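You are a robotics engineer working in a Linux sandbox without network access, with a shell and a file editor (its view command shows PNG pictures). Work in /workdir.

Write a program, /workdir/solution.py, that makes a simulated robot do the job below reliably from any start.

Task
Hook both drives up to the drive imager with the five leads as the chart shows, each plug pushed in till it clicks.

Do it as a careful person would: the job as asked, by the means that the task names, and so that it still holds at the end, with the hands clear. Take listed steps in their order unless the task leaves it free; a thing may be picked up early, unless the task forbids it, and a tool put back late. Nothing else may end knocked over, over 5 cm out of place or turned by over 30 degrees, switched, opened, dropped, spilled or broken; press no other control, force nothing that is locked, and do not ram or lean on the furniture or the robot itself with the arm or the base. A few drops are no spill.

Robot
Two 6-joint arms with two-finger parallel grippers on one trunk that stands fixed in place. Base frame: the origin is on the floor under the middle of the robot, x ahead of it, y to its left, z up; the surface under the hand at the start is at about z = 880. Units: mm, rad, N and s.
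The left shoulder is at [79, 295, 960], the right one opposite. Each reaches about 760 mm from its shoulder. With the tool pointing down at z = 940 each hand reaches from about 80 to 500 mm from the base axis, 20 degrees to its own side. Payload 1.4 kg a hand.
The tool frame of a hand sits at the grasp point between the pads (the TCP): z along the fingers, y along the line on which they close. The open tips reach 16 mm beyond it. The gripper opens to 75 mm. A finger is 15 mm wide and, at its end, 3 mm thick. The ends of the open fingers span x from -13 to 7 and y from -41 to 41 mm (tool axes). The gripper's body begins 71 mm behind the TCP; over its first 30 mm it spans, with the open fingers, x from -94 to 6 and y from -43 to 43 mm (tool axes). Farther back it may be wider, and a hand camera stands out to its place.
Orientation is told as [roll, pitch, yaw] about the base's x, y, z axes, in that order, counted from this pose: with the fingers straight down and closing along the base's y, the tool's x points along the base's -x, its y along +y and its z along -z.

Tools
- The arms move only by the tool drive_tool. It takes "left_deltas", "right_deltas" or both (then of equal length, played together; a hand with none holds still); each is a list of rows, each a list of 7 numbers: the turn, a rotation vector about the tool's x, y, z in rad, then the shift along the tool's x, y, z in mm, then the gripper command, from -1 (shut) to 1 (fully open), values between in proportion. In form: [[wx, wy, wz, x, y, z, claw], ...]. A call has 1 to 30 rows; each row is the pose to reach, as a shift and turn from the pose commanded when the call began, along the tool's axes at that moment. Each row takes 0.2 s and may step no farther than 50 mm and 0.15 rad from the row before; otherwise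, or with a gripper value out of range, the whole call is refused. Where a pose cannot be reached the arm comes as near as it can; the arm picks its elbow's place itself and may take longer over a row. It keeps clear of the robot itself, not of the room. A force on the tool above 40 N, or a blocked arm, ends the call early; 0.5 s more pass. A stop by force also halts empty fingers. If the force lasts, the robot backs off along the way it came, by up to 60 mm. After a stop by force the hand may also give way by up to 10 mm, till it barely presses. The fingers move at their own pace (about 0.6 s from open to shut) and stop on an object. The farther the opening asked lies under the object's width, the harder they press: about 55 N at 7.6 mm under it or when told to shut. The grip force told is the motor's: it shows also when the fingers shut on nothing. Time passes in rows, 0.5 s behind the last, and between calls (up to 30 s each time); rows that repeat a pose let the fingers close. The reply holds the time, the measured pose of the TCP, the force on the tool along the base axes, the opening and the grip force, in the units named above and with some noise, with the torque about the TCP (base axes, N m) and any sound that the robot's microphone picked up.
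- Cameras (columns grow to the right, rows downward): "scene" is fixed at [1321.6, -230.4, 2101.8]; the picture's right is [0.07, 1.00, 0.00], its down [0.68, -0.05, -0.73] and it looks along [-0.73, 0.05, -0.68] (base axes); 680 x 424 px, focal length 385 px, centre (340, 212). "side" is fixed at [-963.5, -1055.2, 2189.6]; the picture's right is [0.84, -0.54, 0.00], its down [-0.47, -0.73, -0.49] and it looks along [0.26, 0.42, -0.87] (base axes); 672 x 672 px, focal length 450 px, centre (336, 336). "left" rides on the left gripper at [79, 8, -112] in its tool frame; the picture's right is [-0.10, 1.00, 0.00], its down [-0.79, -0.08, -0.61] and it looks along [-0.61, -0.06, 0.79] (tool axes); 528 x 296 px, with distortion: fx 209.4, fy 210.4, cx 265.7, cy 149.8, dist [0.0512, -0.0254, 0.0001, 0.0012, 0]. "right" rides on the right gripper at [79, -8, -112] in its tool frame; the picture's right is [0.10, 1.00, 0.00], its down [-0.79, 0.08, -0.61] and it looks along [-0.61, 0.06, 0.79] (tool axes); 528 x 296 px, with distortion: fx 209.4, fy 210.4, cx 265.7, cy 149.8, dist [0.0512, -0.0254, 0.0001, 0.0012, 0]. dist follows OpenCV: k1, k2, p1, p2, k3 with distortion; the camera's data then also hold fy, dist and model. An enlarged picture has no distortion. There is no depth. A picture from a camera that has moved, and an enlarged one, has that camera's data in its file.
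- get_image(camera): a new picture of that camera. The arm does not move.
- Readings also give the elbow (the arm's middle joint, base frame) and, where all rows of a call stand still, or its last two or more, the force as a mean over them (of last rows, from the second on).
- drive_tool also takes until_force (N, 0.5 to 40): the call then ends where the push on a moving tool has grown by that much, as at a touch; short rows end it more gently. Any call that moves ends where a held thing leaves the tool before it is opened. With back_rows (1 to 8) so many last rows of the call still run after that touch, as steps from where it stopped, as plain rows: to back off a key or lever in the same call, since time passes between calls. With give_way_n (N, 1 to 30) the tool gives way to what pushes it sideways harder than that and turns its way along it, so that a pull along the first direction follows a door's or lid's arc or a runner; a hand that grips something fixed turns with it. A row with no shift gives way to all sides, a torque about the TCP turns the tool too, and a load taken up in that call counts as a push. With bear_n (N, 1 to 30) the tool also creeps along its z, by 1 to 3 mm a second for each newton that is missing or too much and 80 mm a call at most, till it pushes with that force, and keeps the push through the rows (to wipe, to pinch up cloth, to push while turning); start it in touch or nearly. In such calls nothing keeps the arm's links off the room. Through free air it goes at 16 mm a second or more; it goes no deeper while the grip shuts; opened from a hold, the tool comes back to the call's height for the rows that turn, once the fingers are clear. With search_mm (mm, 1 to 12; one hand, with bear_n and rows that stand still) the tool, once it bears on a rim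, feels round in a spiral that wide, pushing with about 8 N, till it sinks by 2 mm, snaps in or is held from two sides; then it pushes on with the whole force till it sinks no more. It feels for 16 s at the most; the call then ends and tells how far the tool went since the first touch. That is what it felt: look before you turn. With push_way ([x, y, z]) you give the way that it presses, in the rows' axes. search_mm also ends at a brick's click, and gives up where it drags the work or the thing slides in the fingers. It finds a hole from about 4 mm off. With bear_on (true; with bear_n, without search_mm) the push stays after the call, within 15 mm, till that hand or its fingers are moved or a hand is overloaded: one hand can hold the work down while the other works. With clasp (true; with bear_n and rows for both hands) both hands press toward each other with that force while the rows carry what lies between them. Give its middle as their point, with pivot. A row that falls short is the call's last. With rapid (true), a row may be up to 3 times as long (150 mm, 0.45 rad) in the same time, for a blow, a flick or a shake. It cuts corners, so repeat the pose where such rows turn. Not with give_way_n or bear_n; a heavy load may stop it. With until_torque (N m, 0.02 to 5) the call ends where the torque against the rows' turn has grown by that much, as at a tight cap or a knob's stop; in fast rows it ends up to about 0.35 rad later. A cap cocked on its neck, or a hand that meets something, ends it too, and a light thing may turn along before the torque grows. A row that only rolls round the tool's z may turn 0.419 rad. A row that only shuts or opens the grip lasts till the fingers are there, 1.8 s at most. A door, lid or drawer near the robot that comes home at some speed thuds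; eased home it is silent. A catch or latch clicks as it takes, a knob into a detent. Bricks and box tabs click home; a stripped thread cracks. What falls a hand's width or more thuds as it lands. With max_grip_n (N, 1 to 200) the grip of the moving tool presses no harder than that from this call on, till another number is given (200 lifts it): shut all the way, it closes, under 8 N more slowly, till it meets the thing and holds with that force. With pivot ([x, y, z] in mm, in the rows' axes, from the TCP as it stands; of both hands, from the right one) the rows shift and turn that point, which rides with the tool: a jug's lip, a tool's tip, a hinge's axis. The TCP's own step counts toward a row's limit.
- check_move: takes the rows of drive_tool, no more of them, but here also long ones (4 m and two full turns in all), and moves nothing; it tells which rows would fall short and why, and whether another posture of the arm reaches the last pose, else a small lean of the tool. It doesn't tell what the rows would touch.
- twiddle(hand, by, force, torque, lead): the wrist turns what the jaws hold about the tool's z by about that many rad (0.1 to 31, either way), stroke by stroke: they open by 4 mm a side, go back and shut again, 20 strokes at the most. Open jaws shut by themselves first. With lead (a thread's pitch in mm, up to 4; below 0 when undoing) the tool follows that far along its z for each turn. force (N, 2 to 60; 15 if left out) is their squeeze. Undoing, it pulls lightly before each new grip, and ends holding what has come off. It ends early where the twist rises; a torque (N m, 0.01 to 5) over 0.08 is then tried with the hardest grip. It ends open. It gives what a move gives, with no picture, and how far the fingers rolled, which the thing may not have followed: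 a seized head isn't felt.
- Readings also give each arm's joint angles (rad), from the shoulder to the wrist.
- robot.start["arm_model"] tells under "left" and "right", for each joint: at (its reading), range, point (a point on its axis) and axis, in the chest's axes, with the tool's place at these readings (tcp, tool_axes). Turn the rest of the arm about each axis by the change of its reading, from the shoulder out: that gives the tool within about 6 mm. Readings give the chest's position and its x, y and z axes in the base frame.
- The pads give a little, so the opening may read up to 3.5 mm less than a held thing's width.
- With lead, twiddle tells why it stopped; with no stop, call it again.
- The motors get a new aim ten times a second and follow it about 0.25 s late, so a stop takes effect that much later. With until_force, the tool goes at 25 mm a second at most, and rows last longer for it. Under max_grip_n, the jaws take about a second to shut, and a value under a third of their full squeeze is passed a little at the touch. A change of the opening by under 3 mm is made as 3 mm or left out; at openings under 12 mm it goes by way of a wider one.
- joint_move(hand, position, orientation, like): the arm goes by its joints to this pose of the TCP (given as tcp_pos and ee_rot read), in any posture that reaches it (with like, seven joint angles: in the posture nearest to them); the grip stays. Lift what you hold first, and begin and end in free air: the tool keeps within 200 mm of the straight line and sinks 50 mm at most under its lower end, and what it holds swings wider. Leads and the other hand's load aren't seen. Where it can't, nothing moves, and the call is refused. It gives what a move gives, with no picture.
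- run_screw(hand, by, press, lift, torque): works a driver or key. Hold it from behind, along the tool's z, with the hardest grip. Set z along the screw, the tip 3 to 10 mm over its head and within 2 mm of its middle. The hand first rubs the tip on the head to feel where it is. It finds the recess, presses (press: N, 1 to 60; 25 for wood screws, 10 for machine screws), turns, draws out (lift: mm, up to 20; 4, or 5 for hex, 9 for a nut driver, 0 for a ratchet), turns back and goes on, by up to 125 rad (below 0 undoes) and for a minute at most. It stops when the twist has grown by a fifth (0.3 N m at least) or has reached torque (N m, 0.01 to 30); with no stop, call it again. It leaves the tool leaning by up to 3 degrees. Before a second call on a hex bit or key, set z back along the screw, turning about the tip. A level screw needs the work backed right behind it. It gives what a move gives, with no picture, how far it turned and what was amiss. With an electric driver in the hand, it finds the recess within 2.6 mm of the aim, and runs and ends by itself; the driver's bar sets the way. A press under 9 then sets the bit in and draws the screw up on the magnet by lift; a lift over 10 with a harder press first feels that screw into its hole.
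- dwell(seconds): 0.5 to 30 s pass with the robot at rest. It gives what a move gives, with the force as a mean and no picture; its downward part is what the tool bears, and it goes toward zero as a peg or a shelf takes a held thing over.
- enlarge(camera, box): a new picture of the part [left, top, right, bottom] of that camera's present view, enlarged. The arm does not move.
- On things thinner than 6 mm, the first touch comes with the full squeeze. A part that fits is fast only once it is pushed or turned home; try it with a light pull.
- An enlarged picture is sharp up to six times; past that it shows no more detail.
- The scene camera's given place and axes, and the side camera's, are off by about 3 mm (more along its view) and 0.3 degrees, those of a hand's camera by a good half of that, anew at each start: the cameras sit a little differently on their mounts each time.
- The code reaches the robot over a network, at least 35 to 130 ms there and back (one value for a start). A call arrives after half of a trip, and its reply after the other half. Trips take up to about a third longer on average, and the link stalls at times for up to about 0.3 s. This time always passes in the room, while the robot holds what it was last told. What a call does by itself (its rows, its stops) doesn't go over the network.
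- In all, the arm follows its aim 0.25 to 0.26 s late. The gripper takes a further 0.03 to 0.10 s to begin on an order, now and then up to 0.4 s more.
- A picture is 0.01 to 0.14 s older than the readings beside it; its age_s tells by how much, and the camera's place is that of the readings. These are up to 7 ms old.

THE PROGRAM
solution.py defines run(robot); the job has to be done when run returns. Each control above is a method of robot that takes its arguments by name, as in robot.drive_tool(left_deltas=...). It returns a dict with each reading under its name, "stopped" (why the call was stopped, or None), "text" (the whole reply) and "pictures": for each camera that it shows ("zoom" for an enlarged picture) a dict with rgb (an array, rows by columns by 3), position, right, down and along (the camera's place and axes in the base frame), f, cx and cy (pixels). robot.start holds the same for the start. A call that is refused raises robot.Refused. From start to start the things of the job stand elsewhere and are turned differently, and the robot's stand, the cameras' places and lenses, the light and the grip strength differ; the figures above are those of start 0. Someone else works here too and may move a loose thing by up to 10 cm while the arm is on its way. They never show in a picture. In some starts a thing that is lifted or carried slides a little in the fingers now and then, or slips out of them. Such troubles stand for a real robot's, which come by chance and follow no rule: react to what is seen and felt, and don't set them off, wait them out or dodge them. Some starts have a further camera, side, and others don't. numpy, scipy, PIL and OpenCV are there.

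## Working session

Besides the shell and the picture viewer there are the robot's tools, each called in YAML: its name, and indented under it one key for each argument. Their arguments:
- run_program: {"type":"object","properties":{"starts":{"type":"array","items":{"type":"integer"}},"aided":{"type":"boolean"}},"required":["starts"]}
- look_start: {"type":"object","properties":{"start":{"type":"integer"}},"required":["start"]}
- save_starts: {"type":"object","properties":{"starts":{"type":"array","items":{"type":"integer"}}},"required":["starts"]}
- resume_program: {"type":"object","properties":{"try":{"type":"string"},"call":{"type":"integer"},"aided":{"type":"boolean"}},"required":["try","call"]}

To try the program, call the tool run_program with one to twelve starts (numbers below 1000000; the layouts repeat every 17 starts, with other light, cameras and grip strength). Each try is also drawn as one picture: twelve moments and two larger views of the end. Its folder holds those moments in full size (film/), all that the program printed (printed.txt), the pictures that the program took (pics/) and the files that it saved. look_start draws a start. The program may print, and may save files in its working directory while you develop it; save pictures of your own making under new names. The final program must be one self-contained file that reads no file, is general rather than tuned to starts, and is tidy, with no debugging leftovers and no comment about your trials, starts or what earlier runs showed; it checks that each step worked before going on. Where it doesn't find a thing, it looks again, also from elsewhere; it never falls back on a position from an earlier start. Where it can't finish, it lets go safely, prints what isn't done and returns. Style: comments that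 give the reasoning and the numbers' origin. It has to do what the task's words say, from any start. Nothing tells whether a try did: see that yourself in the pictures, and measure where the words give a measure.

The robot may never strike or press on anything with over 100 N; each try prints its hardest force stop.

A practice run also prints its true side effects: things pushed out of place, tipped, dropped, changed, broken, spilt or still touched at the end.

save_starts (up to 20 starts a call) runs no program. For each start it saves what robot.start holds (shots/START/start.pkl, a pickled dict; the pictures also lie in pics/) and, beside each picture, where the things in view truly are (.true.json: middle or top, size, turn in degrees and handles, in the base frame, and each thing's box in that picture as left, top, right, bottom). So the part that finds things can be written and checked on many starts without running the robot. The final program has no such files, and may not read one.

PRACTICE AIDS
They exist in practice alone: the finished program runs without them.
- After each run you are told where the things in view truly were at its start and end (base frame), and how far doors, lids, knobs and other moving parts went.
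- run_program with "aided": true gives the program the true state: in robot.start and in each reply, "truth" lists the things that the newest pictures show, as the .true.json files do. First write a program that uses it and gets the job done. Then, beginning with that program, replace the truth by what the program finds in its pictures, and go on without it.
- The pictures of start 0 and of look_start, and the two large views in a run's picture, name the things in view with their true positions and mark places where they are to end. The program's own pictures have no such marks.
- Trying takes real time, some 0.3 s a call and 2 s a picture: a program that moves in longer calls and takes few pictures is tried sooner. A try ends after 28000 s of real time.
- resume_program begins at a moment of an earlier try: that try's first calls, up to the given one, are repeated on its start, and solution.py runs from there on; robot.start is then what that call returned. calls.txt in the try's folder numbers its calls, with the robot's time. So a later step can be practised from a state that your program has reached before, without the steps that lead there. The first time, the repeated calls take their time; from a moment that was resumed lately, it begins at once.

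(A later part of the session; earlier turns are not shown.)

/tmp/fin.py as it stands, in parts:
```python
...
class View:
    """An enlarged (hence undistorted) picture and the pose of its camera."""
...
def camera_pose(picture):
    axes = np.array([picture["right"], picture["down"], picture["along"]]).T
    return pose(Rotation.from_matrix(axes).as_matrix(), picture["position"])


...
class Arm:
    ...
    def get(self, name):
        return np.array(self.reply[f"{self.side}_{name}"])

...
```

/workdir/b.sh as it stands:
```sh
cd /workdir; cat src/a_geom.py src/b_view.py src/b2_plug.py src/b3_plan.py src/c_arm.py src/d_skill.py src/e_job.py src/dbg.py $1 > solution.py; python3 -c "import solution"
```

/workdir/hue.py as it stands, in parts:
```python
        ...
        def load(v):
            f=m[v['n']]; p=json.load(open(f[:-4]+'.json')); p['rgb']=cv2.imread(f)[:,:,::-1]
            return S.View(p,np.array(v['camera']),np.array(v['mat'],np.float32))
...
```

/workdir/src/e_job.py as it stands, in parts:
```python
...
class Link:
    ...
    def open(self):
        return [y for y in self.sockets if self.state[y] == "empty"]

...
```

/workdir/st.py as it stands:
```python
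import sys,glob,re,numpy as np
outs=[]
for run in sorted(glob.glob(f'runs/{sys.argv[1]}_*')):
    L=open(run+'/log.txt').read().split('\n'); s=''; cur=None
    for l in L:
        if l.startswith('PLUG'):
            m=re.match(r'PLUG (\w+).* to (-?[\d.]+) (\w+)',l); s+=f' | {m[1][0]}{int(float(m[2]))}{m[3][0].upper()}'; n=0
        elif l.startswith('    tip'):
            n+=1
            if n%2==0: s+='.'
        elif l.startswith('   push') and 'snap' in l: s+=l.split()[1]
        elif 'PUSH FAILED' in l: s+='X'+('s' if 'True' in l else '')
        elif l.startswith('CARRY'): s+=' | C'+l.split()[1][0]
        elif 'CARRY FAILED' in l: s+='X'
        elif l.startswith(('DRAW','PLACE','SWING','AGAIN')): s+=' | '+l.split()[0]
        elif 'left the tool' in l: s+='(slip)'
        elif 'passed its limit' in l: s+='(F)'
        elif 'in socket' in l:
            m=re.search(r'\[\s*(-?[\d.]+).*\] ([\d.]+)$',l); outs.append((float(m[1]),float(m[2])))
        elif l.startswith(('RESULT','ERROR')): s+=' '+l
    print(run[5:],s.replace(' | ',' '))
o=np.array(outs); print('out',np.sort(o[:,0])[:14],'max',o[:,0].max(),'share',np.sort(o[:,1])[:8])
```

save_starts:
  starts: [5021,5022,5023,5024,5025,5026,5027,5028,5029,5030,5031,5032,5033,5034,5035,5036,5037,5038,5039,5040]

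```text
shots/5021: start.pkl, pics/000_scene.true.json, pics/000_right.true.json, pics/000_left.true.json, pics/000_side.true.json
shots/5022: start.pkl, pics/000_scene.true.json, pics/000_right.true.json, pics/000_left.true.json, pics/000_side.true.json
shots/5023: start.pkl, pics/000_scene.true.json, pics/000_right.true.json, pics/000_left.true.json, pics/000_side.true.json
shots/5024: start.pkl, pics/000_scene.true.json, pics/000_right.true.json, pics/000_left.true.json, pics/000_side.true.json
shots/5025: start.pkl, pics/000_scene.true.json, pics/000_right.true.json, pics/000_left.true.json, pics/000_side.true.json
shots/5026: start.pkl, pics/000_scene.true.json, pics/000_right.true.json, pics/000_left.true.json, pics/000_side.true.json
shots/5027: start.pkl, pics/000_scene.true.json, pics/000_right.true.json, pics/000_left.true.json, pics/000_side.true.json
shots/5028: start.pkl, pics/000_scene.true.json, pics/000_right.true.json, pics/000_left.true.json, pics/000_side.true.json
shots/5029: start.pkl, pics/000_scene.true.json, pics/000_right.true.json, pics/000_left.true.json, pics/000_side.true.json
shots/5030: start.pkl, pics/000_scene.true.json, pics/000_right.true.json, pics/000_left.true.json, pics/000_side.true.json
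shots/5031: start.pkl, pics/000_scene.true.json, pics/000_right.true.json, pics/000_left.true.json, pics/000_side.true.json
shots/5032: start.pkl, pics/000_scene.true.json, pics/000_right.true.json, pics/000_left.true.json, pics/000_side.true.json
shots/5033: start.pkl, pics/000_scene.true.json, pics/000_right.true.json, pics/000_left.true.json, pics/000_side.true.json
shots/5034: start.pkl, pics/000_scene.true.json, pics/000_right.true.json, pics/000_left.true.json, pics/000_side.true.json
shots/5035: start.pkl, pics/000_scene.true.json, pics/000_right.true.json, pics/000_left.true.json, pics/000_side.true.json
shots/5036: start.pkl, pics/000_scene.true.json, pics/000_right.true.json, pics/000_left.true.json, pics/000_side.true.json
shots/5037: start.pkl, pics/000_scene.true.json, pics/000_right.true.json, pics/000_left.true.json, pics/000_side.true.json
shots/5038: start.pkl, pics/000_scene.true.json, pics/000_right.true.json, pics/000_left.true.json, pics/000_side.true.json
shots/5039: start.pkl, pics/000_scene.true.json, pics/000_right.true.json, pics/000_left.true.json, pics/000_side.true.json
shots/5040: start.pkl, pics/000_scene.true.json, pics/000_right.true.json, pics/000_left.true.json, pics/000_side.true.json
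```

save_starts:
  starts: [5041,5042,5043,5044,5045,5046,5047,5048,5049,5050,5051,5052,5053,5054,5055,5056,5057,5058,5059,5060]

```text
shots/5041: start.pkl, pics/000_scene.true.json, pics/000_right.true.json, pics/000_left.true.json, pics/000_side.true.json
shots/5042: start.pkl, pics/000_scene.true.json, pics/000_right.true.json, pics/000_left.true.json, pics/000_side.true.json
shots/5043: start.pkl, pics/000_scene.true.json, pics/000_right.true.json, pics/000_left.true.json, pics/000_side.true.json
shots/5044: start.pkl, pics/000_scene.true.json, pics/000_right.true.json, pics/000_left.true.json, pics/000_side.true.json
shots/5045: start.pkl, pics/000_scene.true.json, pics/000_right.true.json, pics/000_left.true.json, pics/000_side.true.json
shots/5046: start.pkl, pics/000_scene.true.json, pics/000_right.true.json, pics/000_left.true.json, pics/000_side.true.json
shots/5047: start.pkl, pics/000_scene.true.json, pics/000_right.true.json, pics/000_left.true.json, pics/000_side.true.json
shots/5048: start.pkl, pics/000_scene.true.json, pics/000_right.true.json, pics/000_left.true.json, pics/000_side.true.json
shots/5049: start.pkl, pics/000_scene.true.json, pics/000_right.true.json, pics/000_left.true.json, pics/000_side.true.json
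shots/5050: start.pkl, pics/000_scene.true.json, pics/000_right.true.json, pics/000_left.true.json, pics/000_side.true.json
shots/5051: start.pkl, pics/000_scene.true.json, pics/000_right.true.json, pics/000_left.true.json, pics/000_side.true.json
shots/5052: start.pkl, pics/000_scene.true.json, pics/000_right.true.json, pics/000_left.true.json, pics/000_side.true.json
shots/5053: start.pkl, pics/000_scene.true.json, pics/000_right.true.json, pics/000_left.true.json, pics/000_side.true.json
shots/5054: start.pkl, pics/000_scene.true.json, pics/000_right.true.json, pics/000_left.true.json, pics/000_side.true.json
shots/5055: start.pkl, pics/000_scene.true.json, pics/000_right.true.json, pics/000_left.true.json, pics/000_side.true.json
shots/5056: start.pkl, pics/000_scene.true.json, pics/000_right.true.json, pics/000_left.true.json, pics/000_side.true.json
shots/5057: start.pkl, pics/000_scene.true.json, pics/000_right.true.json, pics/000_left.true.json, pics/000_side.true.json
shots/5058: start.pkl, pics/000_scene.true.json, pics/000_right.true.json, pics/000_left.true.json, pics/000_side.true.json
shots/5059: start.pkl, pics/000_scene.true.json, pics/000_right.true.json, pics/000_left.true.json, pics/000_side.true.json
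shots/5060: start.pkl, pics/000_scene.true.json, pics/000_right.true.json, pics/000_left.true.json, pics/000_side.true.json
```

save_starts:
  starts: [5061,5062,5063,5064,5065,5066,5067,5068,5069,5070,5071,5072,5073,5074,5075,5076,5077,5078,5079,5080]

```text
shots/5061: start.pkl, pics/000_scene.true.json, pics/000_right.true.json, pics/000_left.true.json, pics/000_side.true.json
shots/5062: start.pkl, pics/000_scene.true.json, pics/000_right.true.json, pics/000_left.true.json, pics/000_side.true.json
shots/5063: start.pkl, pics/000_scene.true.json, pics/000_right.true.json, pics/000_left.true.json, pics/000_side.true.json
shots/5064: start.pkl, pics/000_scene.true.json, pics/000_right.true.json, pics/000_left.true.json, pics/000_side.true.json
shots/5065: start.pkl, pics/000_scene.true.json, pics/000_right.true.json, pics/000_left.true.json, pics/000_side.true.json
shots/5066: start.pkl, pics/000_scene.true.json, pics/000_right.true.json, pics/000_left.true.json, pics/000_side.true.json
shots/5067: start.pkl, pics/000_scene.true.json, pics/000_right.true.json, pics/000_left.true.json, pics/000_side.true.json
shots/5068: start.pkl, pics/000_scene.true.json, pics/000_right.true.json, pics/000_left.true.json, pics/000_side.true.json
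shots/5069: start.pkl, pics/000_scene.true.json, pics/000_right.true.json, pics/000_left.true.json, pics/000_side.true.json
shots/5070: start.pkl, pics/000_scene.true.json, pics/000_right.true.json, pics/000_left.true.json, pics/000_side.true.json
shots/5071: start.pkl, pics/000_scene.true.json, pics/000_right.true.json, pics/000_left.true.json, pics/000_side.true.json
shots/5072: start.pkl, pics/000_scene.true.json, pics/000_right.true.json, pics/000_left.true.json, pics/000_side.true.json
shots/5073: start.pkl, pics/000_scene.true.json, pics/000_right.true.json, pics/000_left.true.json, pics/000_side.true.json
shots/5074: start.pkl, pics/000_scene.true.json, pics/000_right.true.json, pics/000_left.true.json, pics/000_side.true.json
shots/5075: start.pkl, pics/000_scene.true.json, pics/000_right.true.json, pics/000_left.true.json, pics/000_side.true.json
shots/5076: start.pkl, pics/000_scene.true.json, pics/000_right.true.json, pics/000_left.true.json, pics/000_side.true.json
shots/5077: start.pkl, pics/000_scene.true.json, pics/000_right.true.json, pics/000_left.true.json, pics/000_side.true.json
shots/5078: start.pkl, pics/000_scene.true.json, pics/000_right.true.json, pics/000_left.true.json, pics/000_side.true.json
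shots/5079: start.pkl, pics/000_scene.true.json, pics/000_right.true.json, pics/000_left.true.json, pics/000_side.true.json
shots/5080: start.pkl, pics/000_scene.true.json, pics/000_right.true.json, pics/000_left.true.json, pics/000_side.true.json
```

```bash
cd /workdir && python3 cams.py; python3 - <<'EOF'
import pickle,numpy as np,cv2,solution as S
st=pickle.load(open('runs/042_start128/start.pkl','rb'))
for side in ('left','right'):
    p=st['pictures'][side]; v=S.View(p,S.camera_pose(p)); print(side,v.mat, np.median(v.rgb[:90].max(2)))
EOF
```

```text
182
ln r/g med -0.20 | low [('5026r', -0.31), ('5044l', -0.29), ('5023r', -0.28)] | high [('5010r', -0.12), ('5049r', -0.12), ('5r', -0.08)]
ln b/g med 0.10 | low [('5025l', 0.02), ('5004l', 0.02), ('5077r', 0.02)] | high [('5038r', 0.17), ('5044l', 0.17), ('5026r', 0.19)]
level med 142.44 | low [('5041r', 90.17), ('5026r', 91.59), ('5047r', 97.9)] | high [('5052l', 201.76), ('5008l', 202.58), ('5009l', 208.24)]
noise% med 0.45 | low [('5039l', 0.22), ('10l', 0.24), ('5060l', 0.25)] | high [('5l', 1.01), ('5018l', 1.1), ('5041r', 1.32)]
sharp med 5.83 | low [('5024l', 3.88), ('5065r', 3.9), ('5015l', 3.92)] | high [('5020r', 7.64), ('8l', 7.69), ('5014r', 7.75)]
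left [-0.25  0.15] 163.0
right [-0.44  0.25] 163.0
```

```bash
cd /workdir && sh b.sh && rm -rf src_043 && cp -r src src_043 && cp solution.py sol_043.py
```

```text
(no output)
```

run_program:
  starts: [128,71,5041,5026,5009,5024,5065,5018,105,122]

```text
start 128: the program ran to its end; ended at 678 s after 490 calls; force stops 0; side effects: none; picture: runs/047_start128/film.png
truly, at the start (base frame, mm): red data lead middle [260.0, -65.0, 743.0]; red data plug middle [355.0, -46.0, 745.0], turned -96.0 degrees; red data plug middle [350.0, -101.0, 745.0], turned -95.0 degrees; yellow power lead middle [386.0, 374.0, 743.0]; yellow power plug middle [470.0, 421.0, 745.0], turned -78.0 degrees; yellow power plug middle [482.0, 367.0, 745.0], turned -78.0 degrees; green serial lead middle [341.0, 2.0, 743.0]; green serial plug middle [430.0, 31.0, 745.0], turned -84.0 degrees; green serial plug middle [436.0, -24.0, 745.0], turned -84.0 degrees; yellow power lead middle [409.0, -343.0, 743.0]; yellow power plug middle [501.0, -313.0, 745.0], turned -89.0 degrees; yellow power plug middle [502.0, -369.0, 745.0], turned -89.0 degrees; blue data lead middle [322.0, 135.0, 743.0]; blue data plug middle [418.0, 139.0, 745.0], turned -104.0 degrees; blue data plug middle [405.0, 85.0, 745.0], turned -104.0 degrees
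truly, at the end (base frame, mm): red data lead middle [381.0, 141.0, 766.0]; red data plug middle [466.0, 58.0, 776.0], turned 89.0 degrees; red data plug middle [466.0, 225.0, 776.0], turned 91.0 degrees; yellow power lead middle [379.0, 184.0, 764.0]; yellow power plug middle [465.0, 264.0, 776.0], turned -91.0 degrees; yellow power plug middle [466.0, 105.0, 776.0], turned -90.0 degrees; green serial lead middle [383.0, 108.0, 760.0]; green serial plug middle [466.0, 192.0, 776.0], turned -90.0 degrees; green serial plug middle [466.0, 18.0, 776.0], turned -90.0 degrees; yellow power lead middle [379.0, -100.0, 758.0]; yellow power plug middle [466.0, -30.0, 776.0], turned -91.0 degrees; yellow power plug middle [466.0, -170.0, 776.0], turned -90.0 degrees; blue data lead middle [378.0, -146.0, 760.0]; blue data plug middle [466.0, -77.0, 776.0], turned -89.0 degrees; blue data plug middle [466.0, -214.0, 775.0], turned -90.0 degrees; plug-in power module middle [320.0, 573.0, 763.0], turned -90.0 degrees
All ten plugs are home.

start 71: the program ran to its end; ended at 684 s after 510 calls; force stops 0; side effects: none; picture: runs/047_start71/film.png
truly, at the start (base frame, mm): red data lead middle [364.0, -42.0, 743.0]; red data plug middle [460.0, -49.0, 745.0], turned -111.0 degrees; red data plug middle [439.0, -102.0, 745.0], turned -111.0 degrees; yellow power lead middle [639.0, 427.0, 743.0]; yellow power plug middle [735.0, 420.0, 745.0], turned -110.0 degrees; yellow power plug middle [716.0, 368.0, 745.0], turned -110.0 degrees; green serial lead middle [358.0, 73.0, 744.0]; green serial plug middle [455.0, 75.0, 746.0], turned -106.0 degrees; green serial plug middle [438.0, 21.0, 745.0], turned -105.0 degrees; yellow power lead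 middle [676.0, -359.0, 742.0]; yellow power plug middle [736.0, -283.0, 745.0], turned -55.0 degrees; yellow power plug middle [768.0, -329.0, 745.0], turned -55.0 degrees; blue data lead middle [388.0, 104.0, 743.0]; blue data plug middle [447.0, 178.0, 745.0], turned -60.0 degrees; blue data plug middle [484.0, 132.0, 745.0], turned -57.0 degrees; laser printer middle [590.0, -820.0, 1005.0], turned 0.0 degrees
truly, at the end (base frame, mm): red data lead middle [433.0, 192.0, 759.0]; red data plug middle [516.0, 275.0, 776.0], turned -90.0 degrees; red data plug middle [516.0, 108.0, 776.0], turned -90.0 degrees; yellow power lead middle [431.0, 235.0, 761.0]; yellow power plug middle [516.0, 314.0, 776.0], turned -90.0 degrees; yellow power plug middle [516.0, 155.0, 776.0], turned -90.0 degrees; green serial lead middle [434.0, 155.0, 757.0]; green serial plug middle [516.0, 242.0, 775.0], turned -90.0 degrees; green serial plug middle [515.0, 68.0, 776.0], turned -90.0 degrees; yellow power lead middle [428.0, -50.0, 762.0]; yellow power plug middle [516.0, 20.0, 775.0], turned -90.0 degrees; yellow power plug middle [516.0, -120.0, 776.0], turned -90.0 degrees; blue data lead middle [428.0, -95.0, 762.0]; blue data plug middle [516.0, -27.0, 776.0], turned -90.0 degrees; blue data plug middle [516.0, -164.0, 776.0], turned -90.0 degrees
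All ten plugs are home.

start 5041: the program ran to its end; ended at 665 s after 503 calls; force stops 0; side effects: none; picture: runs/047_start5041/film.png
truly, at the start (base frame, mm): red data lead middle [261.0, -65.0, 743.0]; red data plug middle [355.0, -46.0, 745.0], turned -96.0 degrees; red data plug middle [350.0, -101.0, 745.0], turned -95.0 degrees; yellow power lead middle [386.0, 375.0, 743.0]; yellow power plug middle [470.0, 422.0, 745.0], turned -78.0 degrees; yellow power plug middle [482.0, 367.0, 745.0], turned -78.0 degrees; green serial lead middle [341.0, 2.0, 743.0]; green serial plug middle [430.0, 31.0, 745.0], turned -84.0 degrees; green serial plug middle [436.0, -24.0, 745.0], turned -84.0 degrees; yellow power lead middle [409.0, -343.0, 743.0]; yellow power plug middle [501.0, -313.0, 745.0], turned -89.0 degrees; yellow power plug middle [502.0, -369.0, 745.0], turned -89.0 degrees; blue data lead middle [322.0, 135.0, 743.0]; blue data plug middle [418.0, 139.0, 745.0], turned -104.0 degrees; blue data plug middle [405.0, 85.0, 745.0], turned -104.0 degrees; laser printer cord middle [584.0, -616.0, 937.0]
truly, at the end (base frame, mm): red data lead middle [382.0, 143.0, 764.0]; red data plug middle [466.0, 58.0, 776.0], turned 89.0 degrees; red data plug middle [466.0, 225.0, 776.0], turned 90.0 degrees; yellow power lead middle [380.0, 184.0, 762.0]; yellow power plug middle [466.0, 264.0, 776.0], turned -90.0 degrees; yellow power plug middle [466.0, 105.0, 776.0], turned -91.0 degrees; green serial lead middle [383.0, 107.0, 759.0]; green serial plug middle [465.0, 192.0, 776.0], turned -89.0 degrees; green serial plug middle [466.0, 18.0, 776.0], turned -90.0 degrees; yellow power lead middle [379.0, -101.0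, 758.0]; yellow power plug middle [466.0, -30.0, 776.0], turned -90.0 degrees; yellow power plug middle [466.0, -170.0, 776.0], turned -90.0 degrees; blue data lead middle [378.0, -145.0, 759.0]; blue data plug middle [466.0, -77.0, 776.0], turned -90.0 degrees; blue data plug middle [466.0, -214.0, 776.0], turned -90.0 degrees; plug-in power module middle [320.0, 574.0, 763.0], turned -90.0 degrees
All ten plugs are home.

start 5026: the program ran to its end; ended at 670 s after 496 calls; force stops 0; side effects: none; picture: runs/047_start5026/film.png
truly, at the start (base frame, mm): red data lead middle [347.0, -117.0, 743.0]; red data plug middle [426.0, -62.0, 745.0], turned -73.0 degrees; red data plug middle [443.0, -116.0, 745.0], turned -73.0 degrees; yellow power lead middle [453.0, 338.0, 743.0]; yellow power plug middle [525.0, 402.0, 745.0], turned -65.0 degrees; yellow power plug middle [548.0, 351.0, 745.0], turned -65.0 degrees; green serial lead middle [324.0, 62.0, 743.0]; green serial plug middle [416.0, 34.0, 745.0], turned -124.0 degrees; green serial plug middle [385.0, -12.0, 745.0], turned -123.0 degrees; yellow power lead middle [488.0, -351.0, 743.0]; yellow power plug middle [569.0, -298.0, 745.0], turned -73.0 degrees; yellow power plug middle [585.0, -351.0, 745.0], turned -73.0 degrees; blue data lead middle [293.0, 80.0, 744.0]; blue data plug middle [358.0, 151.0, 745.0], turned -58.0 degrees; blue data plug middle [387.0, 104.0, 746.0], turned -60.0 degrees; laser printer cord middle [584.0, -616.0, 937.0]
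truly, at the end (base frame, mm): red data lead middle [382.0, 140.0, 761.0]; red data plug middle [466.0, 224.0, 776.0], turned -89.0 degrees; red data plug middle [466.0, 58.0, 776.0], turned -90.0 degrees; yellow power lead middle [380.0, 184.0, 761.0]; yellow power plug middle [466.0, 264.0, 775.0], turned -90.0 degrees; yellow power plug middle [466.0, 105.0, 776.0], turned -91.0 degrees; green serial lead middle [383.0, 105.0, 760.0]; green serial plug middle [466.0, 192.0, 776.0], turned -90.0 degrees; green serial plug middle [466.0, 18.0, 776.0], turned -90.0 degrees; yellow power lead middle [379.0, -101.0, 759.0]; yellow power plug middle [466.0, -30.0, 776.0], turned -90.0 degrees; yellow power plug middle [466.0, -170.0, 776.0], turned -90.0 degrees; blue data lead middle [378.0, -145.0, 759.0]; blue data plug middle [466.0, -77.0, 776.0], turned -90.0 degrees; blue data plug middle [466.0, -214.0, 776.0], turned -90.0 degrees; plug-in power module middle [320.0, 573.0, 763.0], turned -90.0 degrees
All ten plugs are home.

start 5009: the program ran to its end; ended at 593 s after 460 calls; force stops 0; side effects: none; picture: runs/047_start5009/film.png
truly, at the start (base frame, mm): red data lead middle [347.0, -117.0, 743.0]; red data plug middle [426.0, -62.0, 745.0], turned -73.0 degrees; red data plug middle [443.0, -116.0, 745.0], turned -73.0 degrees; yellow power lead middle [453.0, 338.0, 743.0]; yellow power plug middle [525.0, 402.0, 745.0], turned -65.0 degrees; yellow power plug middle [548.0, 351.0, 745.0], turned -65.0 degrees; green serial lead middle [324.0, 62.0, 743.0]; green serial plug middle [416.0, 34.0, 745.0], turned -124.0 degrees; green serial plug middle [385.0, -12.0, 745.0], turned -123.0 degrees; yellow power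 lead middle [488.0, -351.0, 743.0]; yellow power plug middle [569.0, -298.0, 745.0], turned -73.0 degrees; yellow power plug middle [585.0, -351.0, 745.0], turned -73.0 degrees; blue data lead middle [293.0, 80.0, 744.0]; blue data plug middle [358.0, 151.0, 745.0], turned -58.0 degrees; blue data plug middle [387.0, 104.0, 746.0], turned -60.0 degrees; laser printer cord middle [584.0, -616.0, 937.0]
truly, at the end (base frame, mm): red data lead middle [382.0, 141.0, 760.0]; red data plug middle [466.0, 225.0, 776.0], turned -89.0 degrees; red data plug middle [466.0, 58.0, 776.0], turned -91.0 degrees; yellow power lead middle [380.0, 184.0, 761.0]; yellow power plug middle [466.0, 264.0, 775.0], turned -90.0 degrees; yellow power plug middle [466.0, 105.0, 776.0], turned -90.0 degrees; green serial lead middle [383.0, 104.0, 760.0]; green serial plug middle [466.0, 192.0, 776.0], turned -90.0 degrees; green serial plug middle [466.0, 18.0, 776.0], turned -90.0 degrees; yellow power lead middle [379.0, -101.0, 758.0]; yellow power plug middle [466.0, -30.0, 775.0], turned -90.0 degrees; yellow power plug middle [466.0, -170.0, 776.0], turned -91.0 degrees; blue data lead middle [379.0, -144.0, 759.0]; blue data plug middle [466.0, -78.0, 776.0], turned -89.0 degrees; blue data plug middle [466.0, -214.0, 776.0], turned -90.0 degrees; plug-in power module middle [320.0, 573.0, 763.0], turned -90.0 degrees
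All ten plugs are home.

start 5024: the program ran to its end; ended at 662 s after 476 calls; force stops 1, the hardest at 40 N; side effects: none; picture: runs/047_start5024/film.png
truly, at the start (base frame, mm): red data lead middle [260.0, -65.0, 743.0]; red data plug middle [355.0, -46.0, 745.0], turned -96.0 degrees; red data plug middle [350.0, -101.0, 745.0], turned -95.0 degrees; yellow power lead middle [386.0, 374.0, 743.0]; yellow power plug middle [470.0, 421.0, 745.0], turned -78.0 degrees; yellow power plug middle [482.0, 367.0, 745.0], turned -78.0 degrees; green serial lead middle [341.0, 2.0, 743.0]; green serial plug middle [430.0, 31.0, 745.0], turned -84.0 degrees; green serial plug middle [436.0, -24.0, 745.0], turned -84.0 degrees; yellow power lead middle [409.0, -343.0, 743.0]; yellow power plug middle [501.0, -313.0, 745.0], turned -89.0 degrees; yellow power plug middle [502.0, -369.0, 745.0], turned -89.0 degrees; blue data lead middle [322.0, 135.0, 743.0]; blue data plug middle [418.0, 139.0, 745.0], turned -104.0 degrees; blue data plug middle [405.0, 85.0, 745.0], turned -104.0 degrees
truly, at the end (base frame, mm): red data lead middle [382.0, 141.0, 764.0]; red data plug middle [466.0, 58.0, 776.0], turned 89.0 degrees; red data plug middle [466.0, 225.0, 776.0], turned 90.0 degrees; yellow power lead middle [380.0, 184.0, 761.0]; yellow power plug middle [466.0, 264.0, 775.0], turned -90.0 degrees; yellow power plug middle [466.0, 105.0, 776.0], turned -91.0 degrees; green serial lead middle [383.0, 108.0, 760.0]; green serial plug middle [466.0, 192.0, 776.0], turned -90.0 degrees; green serial plug middle [466.0, 18.0, 776.0], turned -90.0 degrees; yellow power lead middle [379.0, -101.0, 758.0]; yellow power plug middle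 [466.0, -30.0, 776.0], turned -90.0 degrees; yellow power plug middle [466.0, -170.0, 776.0], turned -90.0 degrees; blue data lead middle [379.0, -144.0, 759.0]; blue data plug middle [466.0, -78.0, 776.0], turned -89.0 degrees; blue data plug middle [466.0, -214.0, 776.0], turned -90.0 degrees; plug-in power module middle [320.0, 573.0, 763.0], turned -90.0 degrees
All ten plugs are home.

start 5065: the program ran to its end; ended at 768 s after 587 calls; force stops 0; side effects: none; picture: runs/047_start5065/film.png
truly, at the start (base frame, mm): red data lead middle [252.0, -16.0, 743.0]; red data plug middle [346.0, 6.0, 745.0], turned -94.0 degrees; red data plug middle [343.0, -50.0, 745.0], turned -94.0 degrees; yellow power lead middle [352.0, 465.0, 743.0]; yellow power plug middle [449.0, 471.0, 745.0], turned -104.0 degrees; yellow power plug middle [436.0, 416.0, 745.0], turned -104.0 degrees; green serial lead middle [339.0, 67.0, 743.0]; green serial plug middle [435.0, 93.0, 745.0], turned -95.0 degrees; green serial plug middle [431.0, 38.0, 745.0], turned -95.0 degrees; yellow power lead middle [392.0, -338.0, 743.0]; yellow power plug middle [457.0, -267.0, 745.0], turned -59.0 degrees; yellow power plug middle [486.0, -315.0, 745.0], turned -59.0 degrees; blue data lead middle [236.0, 94.0, 742.0]; blue data plug middle [327.0, 122.0, 745.0], turned -90.0 degrees; blue data plug middle [329.0, 66.0, 746.0], turned -91.0 degrees
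truly, at the end (base frame, mm): red data lead middle [381.0, 190.0, 763.0]; red data plug middle [466.0, 274.0, 776.0], turned -89.0 degrees; red data plug middle [466.0, 108.0, 776.0], turned -91.0 degrees; yellow power lead middle [380.0, 235.0, 763.0]; yellow power plug middle [466.0, 314.0, 776.0], turned -91.0 degrees; yellow power plug middle [466.0, 155.0, 776.0], turned -90.0 degrees; green serial lead middle [383.0, 152.0, 760.0]; green serial plug middle [466.0, 242.0, 775.0], turned -90.0 degrees; green serial plug middle [466.0, 68.0, 776.0], turned -90.0 degrees; yellow power lead middle [380.0, -50.0, 758.0]; yellow power plug middle [466.0, 20.0, 776.0], turned -90.0 degrees; yellow power plug middle [466.0, -120.0, 776.0], turned -90.0 degrees; blue data lead middle [378.0, -95.0, 767.0]; blue data plug middle [466.0, -164.0, 776.0], turned 90.0 degrees; blue data plug middle [466.0, -27.0, 776.0], turned 90.0 degrees; laser printer cord middle [584.0, -566.0, 937.0]
All ten plugs are home.

start 5018: the program ran to its end; ended at 1741 s after 1298 calls; force stops 0; side effects: wrig power b a on the floor; wrig power b b on the floor; picture: runs/047_start5018/film.png
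truly, at the start (base frame, mm): red data lead middle [364.0, -42.0, 743.0]; red data plug middle [460.0, -49.0, 745.0], turned -111.0 degrees; red data plug middle [439.0, -102.0, 745.0], turned -111.0 degrees; yellow power lead middle [639.0, 427.0, 743.0]; yellow power plug middle [735.0, 420.0, 745.0], turned -110.0 degrees; yellow power plug middle [716.0, 368.0, 745.0], turned -110.0 degrees; green serial lead middle [358.0, 73.0, 744.0]; green serial plug middle [455.0, 75.0, 746.0], turned -106.0 degrees; green serial plug middle [438.0, 21.0, 745.0], turned -105.0 degrees; yellow power lead middle [676.0, -359.0, 742.0]; yellow power plug middle [736.0, -283.0, 745.0], turned -55.0 degrees; yellow power plug middle [768.0, -329.0, 745.0], turned -55.0 degrees; blue data lead middle [388.0, 104.0, 743.0]; blue data plug middle [447.0, 178.0, 745.0], turned -60.0 degrees; blue data plug middle [484.0, 132.0, 745.0], turned -57.0 degrees; plug-in power module middle [370.0, 623.0, 763.0], turned -90.0 degrees
truly, at the end (base frame, mm): red data lead middle [432.0, 191.0, 761.0]; red data plug middle [516.0, 275.0, 776.0], turned -89.0 degrees; red data plug middle [516.0, 108.0, 776.0], turned -91.0 degrees; yellow power lead middle [430.0, 234.0, 762.0]; yellow power plug middle [516.0, 314.0, 776.0], turned -90.0 degrees; yellow power plug middle [516.0, 155.0, 776.0], turned -90.0 degrees; green serial lead middle [433.0, 156.0, 760.0]; green serial plug middle [516.0, 242.0, 776.0], turned -90.0 degrees; green serial plug middle [516.0, 68.0, 776.0], turned -91.0 degrees; yellow power lead middle [585.0, -500.0, 10.0]; yellow power plug middle [579.0, -427.0, 6.0], turned 13.0 degrees; yellow power plug middle [484.0, -481.0, 6.0], turned 90.0 degrees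; blue data lead middle [428.0, -96.0, 759.0]; blue data plug middle [515.0, -28.0, 776.0], turned -89.0 degrees; blue data plug middle [516.0, -164.0, 776.0], turned -90.0 degrees
Not done: the yellow lead is not in the imager target power socket.
Not done: the yellow lead is not in the target power socket.

start 105: the program ran to its end; ended at 708 s after 534 calls; force stops 0; side effects: none; picture: runs/047_start105/film.png
truly, at the start (base frame, mm): red data lead middle [364.0, -42.0, 743.0]; red data plug middle [460.0, -49.0, 745.0], turned -111.0 degrees; red data plug middle [439.0, -101.0, 745.0], turned -111.0 degrees; yellow power lead middle [639.0, 427.0, 743.0]; yellow power plug middle [735.0, 420.0, 745.0], turned -110.0 degrees; yellow power plug middle [716.0, 368.0, 745.0], turned -110.0 degrees; green serial lead middle [358.0, 73.0, 744.0]; green serial plug middle [455.0, 75.0, 746.0], turned -106.0 degrees; green serial plug middle [438.0, 21.0, 745.0], turned -105.0 degrees; yellow power lead middle [677.0, -359.0, 742.0]; yellow power plug middle [736.0, -283.0, 745.0], turned -55.0 degrees; yellow power plug middle [768.0, -329.0, 745.0], turned -55.0 degrees; blue data lead middle [388.0, 104.0, 743.0]; blue data plug middle [447.0, 178.0, 745.0], turned -60.0 degrees; blue data plug middle [484.0, 132.0, 745.0], turned -57.0 degrees; laser printer cord middle [634.0, -566.0, 937.0]
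truly, at the end (base frame, mm): red data lead middle [432.0, 192.0, 759.0]; red data plug middle [516.0, 275.0, 776.0], turned -90.0 degrees; red data plug middle [516.0, 108.0, 776.0], turned -91.0 degrees; yellow power lead middle [430.0, 235.0, 763.0]; yellow power plug middle [516.0, 314.0, 776.0], turned -90.0 degrees; yellow power plug middle [516.0, 155.0, 776.0], turned -90.0 degrees; green serial lead middle [435.0, 154.0, 758.0]; green serial plug middle [516.0, 242.0, 776.0], turned -90.0 degrees; green serial plug middle [516.0, 68.0, 776.0], turned -90.0 degrees; yellow power lead middle [430.0, -53.0, 759.0]; yellow power plug middle [516.0, 20.0, 775.0], turned -90.0 degrees; yellow power plug middle [516.0, -120.0, 776.0], turned -90.0 degrees; blue data lead middle [429.0, -94.0, 758.0]; blue data plug middle [516.0, -27.0, 776.0], turned -89.0 degrees; blue data plug middle [516.0, -164.0, 776.0], turned -90.0 degrees
All ten plugs are home.

start 122: the program ran to its end; ended at 771 s after 587 calls; force stops 0; side effects: none; picture: runs/047_start122/film.png
truly, at the start (base frame, mm): red data lead middle [364.0, -42.0, 743.0]; red data plug middle [460.0, -49.0, 745.0], turned -111.0 degrees; red data plug middle [439.0, -102.0, 745.0], turned -111.0 degrees; yellow power lead middle [639.0, 427.0, 743.0]; yellow power plug middle [735.0, 420.0, 745.0], turned -110.0 degrees; yellow power plug middle [716.0, 368.0, 745.0], turned -110.0 degrees; green serial lead middle [358.0, 73.0, 744.0]; green serial plug middle [455.0, 75.0, 746.0], turned -106.0 degrees; green serial plug middle [438.0, 21.0, 745.0], turned -105.0 degrees; yellow power lead middle [676.0, -359.0, 742.0]; yellow power plug middle [736.0, -283.0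, 745.0], turned -55.0 degrees; yellow power plug middle [768.0, -329.0, 745.0], turned -55.0 degrees; blue data lead middle [388.0, 104.0, 743.0]; blue data plug middle [447.0, 178.0, 745.0], turned -60.0 degrees; blue data plug middle [484.0, 132.0, 745.0], turned -57.0 degrees; plug-in power module middle [370.0, 623.0, 763.0], turned -90.0 degrees
truly, at the end (base frame, mm): red data lead middle [431.0, 191.0, 762.0]; red data plug middle [516.0, 275.0, 776.0], turned -89.0 degrees; red data plug middle [516.0, 108.0, 776.0], turned -91.0 degrees; yellow power lead middle [430.0, 236.0, 762.0]; yellow power plug middle [516.0, 314.0, 775.0], turned -90.0 degrees; yellow power plug middle [516.0, 155.0, 775.0], turned -90.0 degrees; green serial lead middle [435.0, 155.0, 758.0]; green serial plug middle [516.0, 242.0, 776.0], turned -91.0 degrees; green serial plug middle [516.0, 68.0, 776.0], turned -90.0 degrees; yellow power lead middle [428.0, -51.0, 764.0]; yellow power plug middle [516.0, 20.0, 776.0], turned -90.0 degrees; yellow power plug middle [516.0, -120.0, 776.0], turned -90.0 degrees; blue data lead middle [427.0, -95.0, 764.0]; blue data plug middle [516.0, -27.0, 776.0], turned -90.0 degrees; blue data plug middle [516.0, -164.0, 776.0], turned -91.0 degrees
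All ten plugs are home.
```

```bash
cd /workdir && python3 st.py 047 | cut -c1-170; grep -v "cal fit" runs/047_start5018/log.txt | awk '/===== \(.imager target power/{p=1} p' | grep -vE "short|in socket|in hand|  tip|push|RESYNC" | sed -E 's/cmd-read.* F /F /; s/blue \([^|]*\| //' | cut -c1-150 | head -60; python3 - <<'EOF'
import json
print([(r['n'],r['r'].get('heard')) for r in map(json.loads,open('/workdir/runs/047_start5018/rec.jsonl')) if 'thud' in str(r['r'].get('heard'))])
EOF
```

```text
047_start105  Cg Cb g3L..26 g177L.32 Cr r43L.18 r210L.18 Cy y90L.26 y249L..32 Cy y-45R.26 SWING y-185R.26 b-92R.18 b-229R.26 RESULT []
047_start122  Cg Cb g3L.26 g177L.26 Cr r43L.18 r210L.26 Cy y90L.32 y249L.32 Cb CyX Cy y-185R.26 y-45R.32 b-92R.18 b-229R.18 RESULT []
047_start128  Cr Cy Cb Cr g177L.26 g3L..26 r43L.18 r210L.26 Cy y90L.32 y249L.26 y-185R...26 y-45R.32 b-92R.18 b-229R.26 RESULT []
047_start5009  Cb g177L.26 g3R.26 Cy Cr r43L.18 r210L.26 y90L.26 y249L.32 Cy y-45R...26 y-185R.32 b-92R.18 b-229R.18 RESULT []
047_start5018  Cg Cb g3L...26 g177L.32 Cr r43L...18 r210L.18 Cy y90L.26 y249L.26 Cb Cy CyX Cy CyX CyX CyX CyX CyX Cy CyX CyX CyX Cy Cy CyX b-92R.26 b-229R.26 Cy RESULT [(
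047_start5024  Cr Cy Cb Cr g177L.26 g3L..32 r43L.32 r210L.18 Cy y90L.38 y249L.(F)32 y-185R.32 y-45R.26 b-92R.26 b-229R.26 RESULT []
047_start5026  Cb g177L.26 g3R..26 Cy Cr r43L..18 r210L.18 y90L...38 y249L.32 Cy y-45R...26 y-185R.18 b-92R.26 b-229R.26 RESULT []
047_start5041  Cb g177L.26 g3L.32 Cr r43L.26 r210L.26 Cy y90L.32 y249L..26 CyX Cy y-185R..26 y-45R.26 b-92R.26 b-229R.18 AGAIN RESULT []
047_start5065  Cb g177L..32 g3L..32 Cr Cr r43L.26 r210L.18 Cy y90L..26 y249L....26 Cy Cy Cb y-45R.32 y-185R.26 b-92R.18 b-229R..26 RESULT []
047_start71  Cg Cb g3L..26 g177L..26 Cr r43L.18 r210L.26 Cy y90L.32 y249L.32 Cy y-185R.26 y-45R.26 b-92R..18 b-229R.26 RESULT []
out [-7.  -6.7 -6.7 -6.6 -6.6 -6.6 -6.6 -6.6 -6.5 -6.5 -6.5 -6.5 -1.9 -1.8] max 0.7 share [0.14 0.14 0.14 0.14 0.14 0.14 0.15 0.15]
===== ('imager target power', 'target power')
338 seen blue (-74,-233,3) (-67,-297,1) [300, 300]
343 seen yellow (208,-348,35) (240,-394,35) [132, 42]
353 seen yellow (208,-348,35) (240,-394,35) [132, 42]
 site -168.0 for yellow taken by blue 564
CARRY blue [ -72.08 -264.37] by right at [-220.91 -276.39] longer 150.0 lean 0.0 to -300.0 cost 0 36
   cord offset [0. 2.] 0.88
365    down right [-220.6 -273.5   15.5] [88.9 -0.2  0.2] F [-1.8  0.2  5.1] M [ 0.07 -0.08  0.01] w 21.8 0.1  
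366    shut right [-220.4 -273.5   15.5] [89.  -0.2  0.1] F [-1.7 -0.1  6.1] M [0.1  0.02 0.  ] w 2.0 54.0  
369    laid right [-222.1 -308.8   22. ] [90.  -0.3  0.3] F [-0.3 -1.3  0.7] M [0.07 0.   0.01] w 1.8 53.5  
   over the edge 0
384 seen blue (-80,-267,3) (-73,-342,-2) [300, 300]
389 seen yellow (208,-348,35) (240,-394,35) [132, 42]
399 seen yellow (208,-348,35) (240,-394,35) [132, 42]
CARRY yellow [ 224.93 -371.29] by right at [ 104.36 -412.09] longer 198.0 lean 0.38 to -168.0 cost 397 411
   cord offset [2. 0.] 0.84
412    down right [ 107.  -409.1   20.6] [ 23.3 -20.1 -10. ] F [-2.1 -0.4  7.1] M [0.11 0.06 0.06] w 21.6 0.2  
413    shut right [ 110.1 -407.1   19. ] [ 23.4 -20.8 -10. ] F [-6.9  0.7  7.3] M [ 0.03  0.07 -0.03] w 2.1 53.8  
418    laid right [-209.1 -176.    22.4] [90.1 -0.3 -0.2] F [0.9 0.4 0.5] M [ 0.01  0.02 -0.02] w 2.1 54.4  
   over the edge 0
433 seen yellow (-146,-244,-94) (-167,-74,66 SIDE) [162, 102]
438 seen yellow (-146,-244,-94) (-167,-74,66 SIDE) [162, 102]
448 seen yellow (-147,-242,-95) (-168,-75,67 SIDE) [180, 102]
CARRY yellow [-157.95 -159.2 ] by right at [-169.34  -89.52] longer 150.0 lean 0.0 to -114.0 cost 0 8
   cord offset [-2.  6.] 0.74
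458    down right [-169.8  -84.2   17.5] [61.6 -0.2  0. ] F [-1.2 -0.9  5.7] M [ 0.11  0.01 -0.01] w 22.4 0.0  
459    shut right [-170.6  -82.7   17.6] [61.6 -0.5  0.4] F [0.2 1.5 6.3] M [-0.01  0.08  0.  ] w 10.1 54.0  
460    laid right [-171.5  -82.6   18.7] [61.6 -0.4  0.5] F [ 0.2 -0.1 -1.8] M [-0.01  0.01  0.01] w 10.1 53.7  
  CARRY FAILED
474 seen yellow (-146,-245,-94) (-164,-73,64 SIDE) [162, 102]
479 seen yellow (-146,-245,-94) (-164,-73,64 SIDE) [162, 102]
489 seen yellow (-147,-243,-94) (-164,-74,66 SIDE) [252, 102]
CARRY yellow [-155.93 -158.93] by right at [-196.   -154.72] longer 150.0 lean 0.0 to -114.0 cost 0 8
   cord offset [-2.  1.] 0.74
499    down right [-197.  -151.8   16.7] [62.8 -0.1 -0. ] F [ 1.  -1.   5.4] M [0.07 0.03 0.09] w 22.2 0.1  
500    shut right [-197.9 -151.9   16.6] [62.5 -0.2  0.3] F [0.4 0.7 5. ] M [0.   0.05 0.01] w 3.4 12.6  
503    laid right [-220.3 -121.4   23.7] [90.1 -0.4 -0.2] F [-0.6 -0.5  0.1] M [0.04 0.04 0.  ] w 3.4 12.3  
   over the edge 0
518 seen yellow (-103,-119,-3) (-204,-34,76 SIDE) [162, 114]
523 seen yellow (-103,-119,-3) (-204,-34,76 SIDE) [162, 114]
533 seen yellow (-205,-35,76 SIDE) (-103,-120,-3) [180, 174]
CARRY yellow [-154.44  -78.22] by right at [-202.08  -41.53] longer 150.0 lean 0.0 to -126.0 cost 0 9
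   cord offset [-2.  8.] 0.8
544    down right [-203.3  -32.9   18.5] [70.1 -0.3 -0.1] F [2.3 2.  6.9] M [ 0.01  0.07 -0.01] w 22.1 0.0  
545    shut right [-204.8  -32.6   18.6] [70.  -0.3  0.5] F [-1.8 -0.7  6.8] M [ 0.02  0.03 -0.04] w 10.1 54.2  
546    laid right [-205.   -32.8   19.6] [70.  -0.3  0.6] F [-0.8 -1.1  0.6] M [-0.05  0.01 -0.03] w 10.1 53.6  
  CARRY FAILED
560 seen yellow (-204,-34,75 SIDE) (-103,-119,-3) [168, 162]
565 seen yellow (-204,-34,75 SIDE) (-103,-119,-3) [168, 162]
575 seen yellow (-205,-34,76 SIDE) (-103,-120,-2) [180, 174]
CARRY yellow [-154.59  -77.82] by right at [-107.89 -129.38] longer 150.0 lean 0.0 to -126.0 cost 10 19
   cord offset [-6.  4.] 0.79
583    down right [-112.9 -126.7   27.9] [139.    0.3  -0.3] F [-2.4 -0.6  7.1] M [ 0.09 -0.01  0.02] w 21.8 0.0  
584    shut right [-111.  -125.4   28. ] [138.8   0.5  -0.8] F [-1.1 -0.7  5.5] M [0.04 0.09 0.03] w 0.0 41.5  
585    laid right [-110.5 -125.4   29.3] [138.8   0.5  -0.8] F [-0.2 -0.1  0.5] M [-0.02  0.03  0.02] w 0.0 41.2  
  CARRY FAILED
599 seen yellow (-204,-33,76 SIDE) (-102,-119,-3) [168, 162]
604 seen yellow (-204,-33,76 SIDE) (-102,-119,-3) [168, 162]
614 seen yellow (-103,-121,-3) (-204,-35,76 SIDE) [174, 174]
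CARRY yellow [-153.74  -78.65] by right at [-201.49  -39.2 ] longer 150.0 lean 0.0 to -126.0 cost 80 89
[(1117, 'thud, thud')]
```

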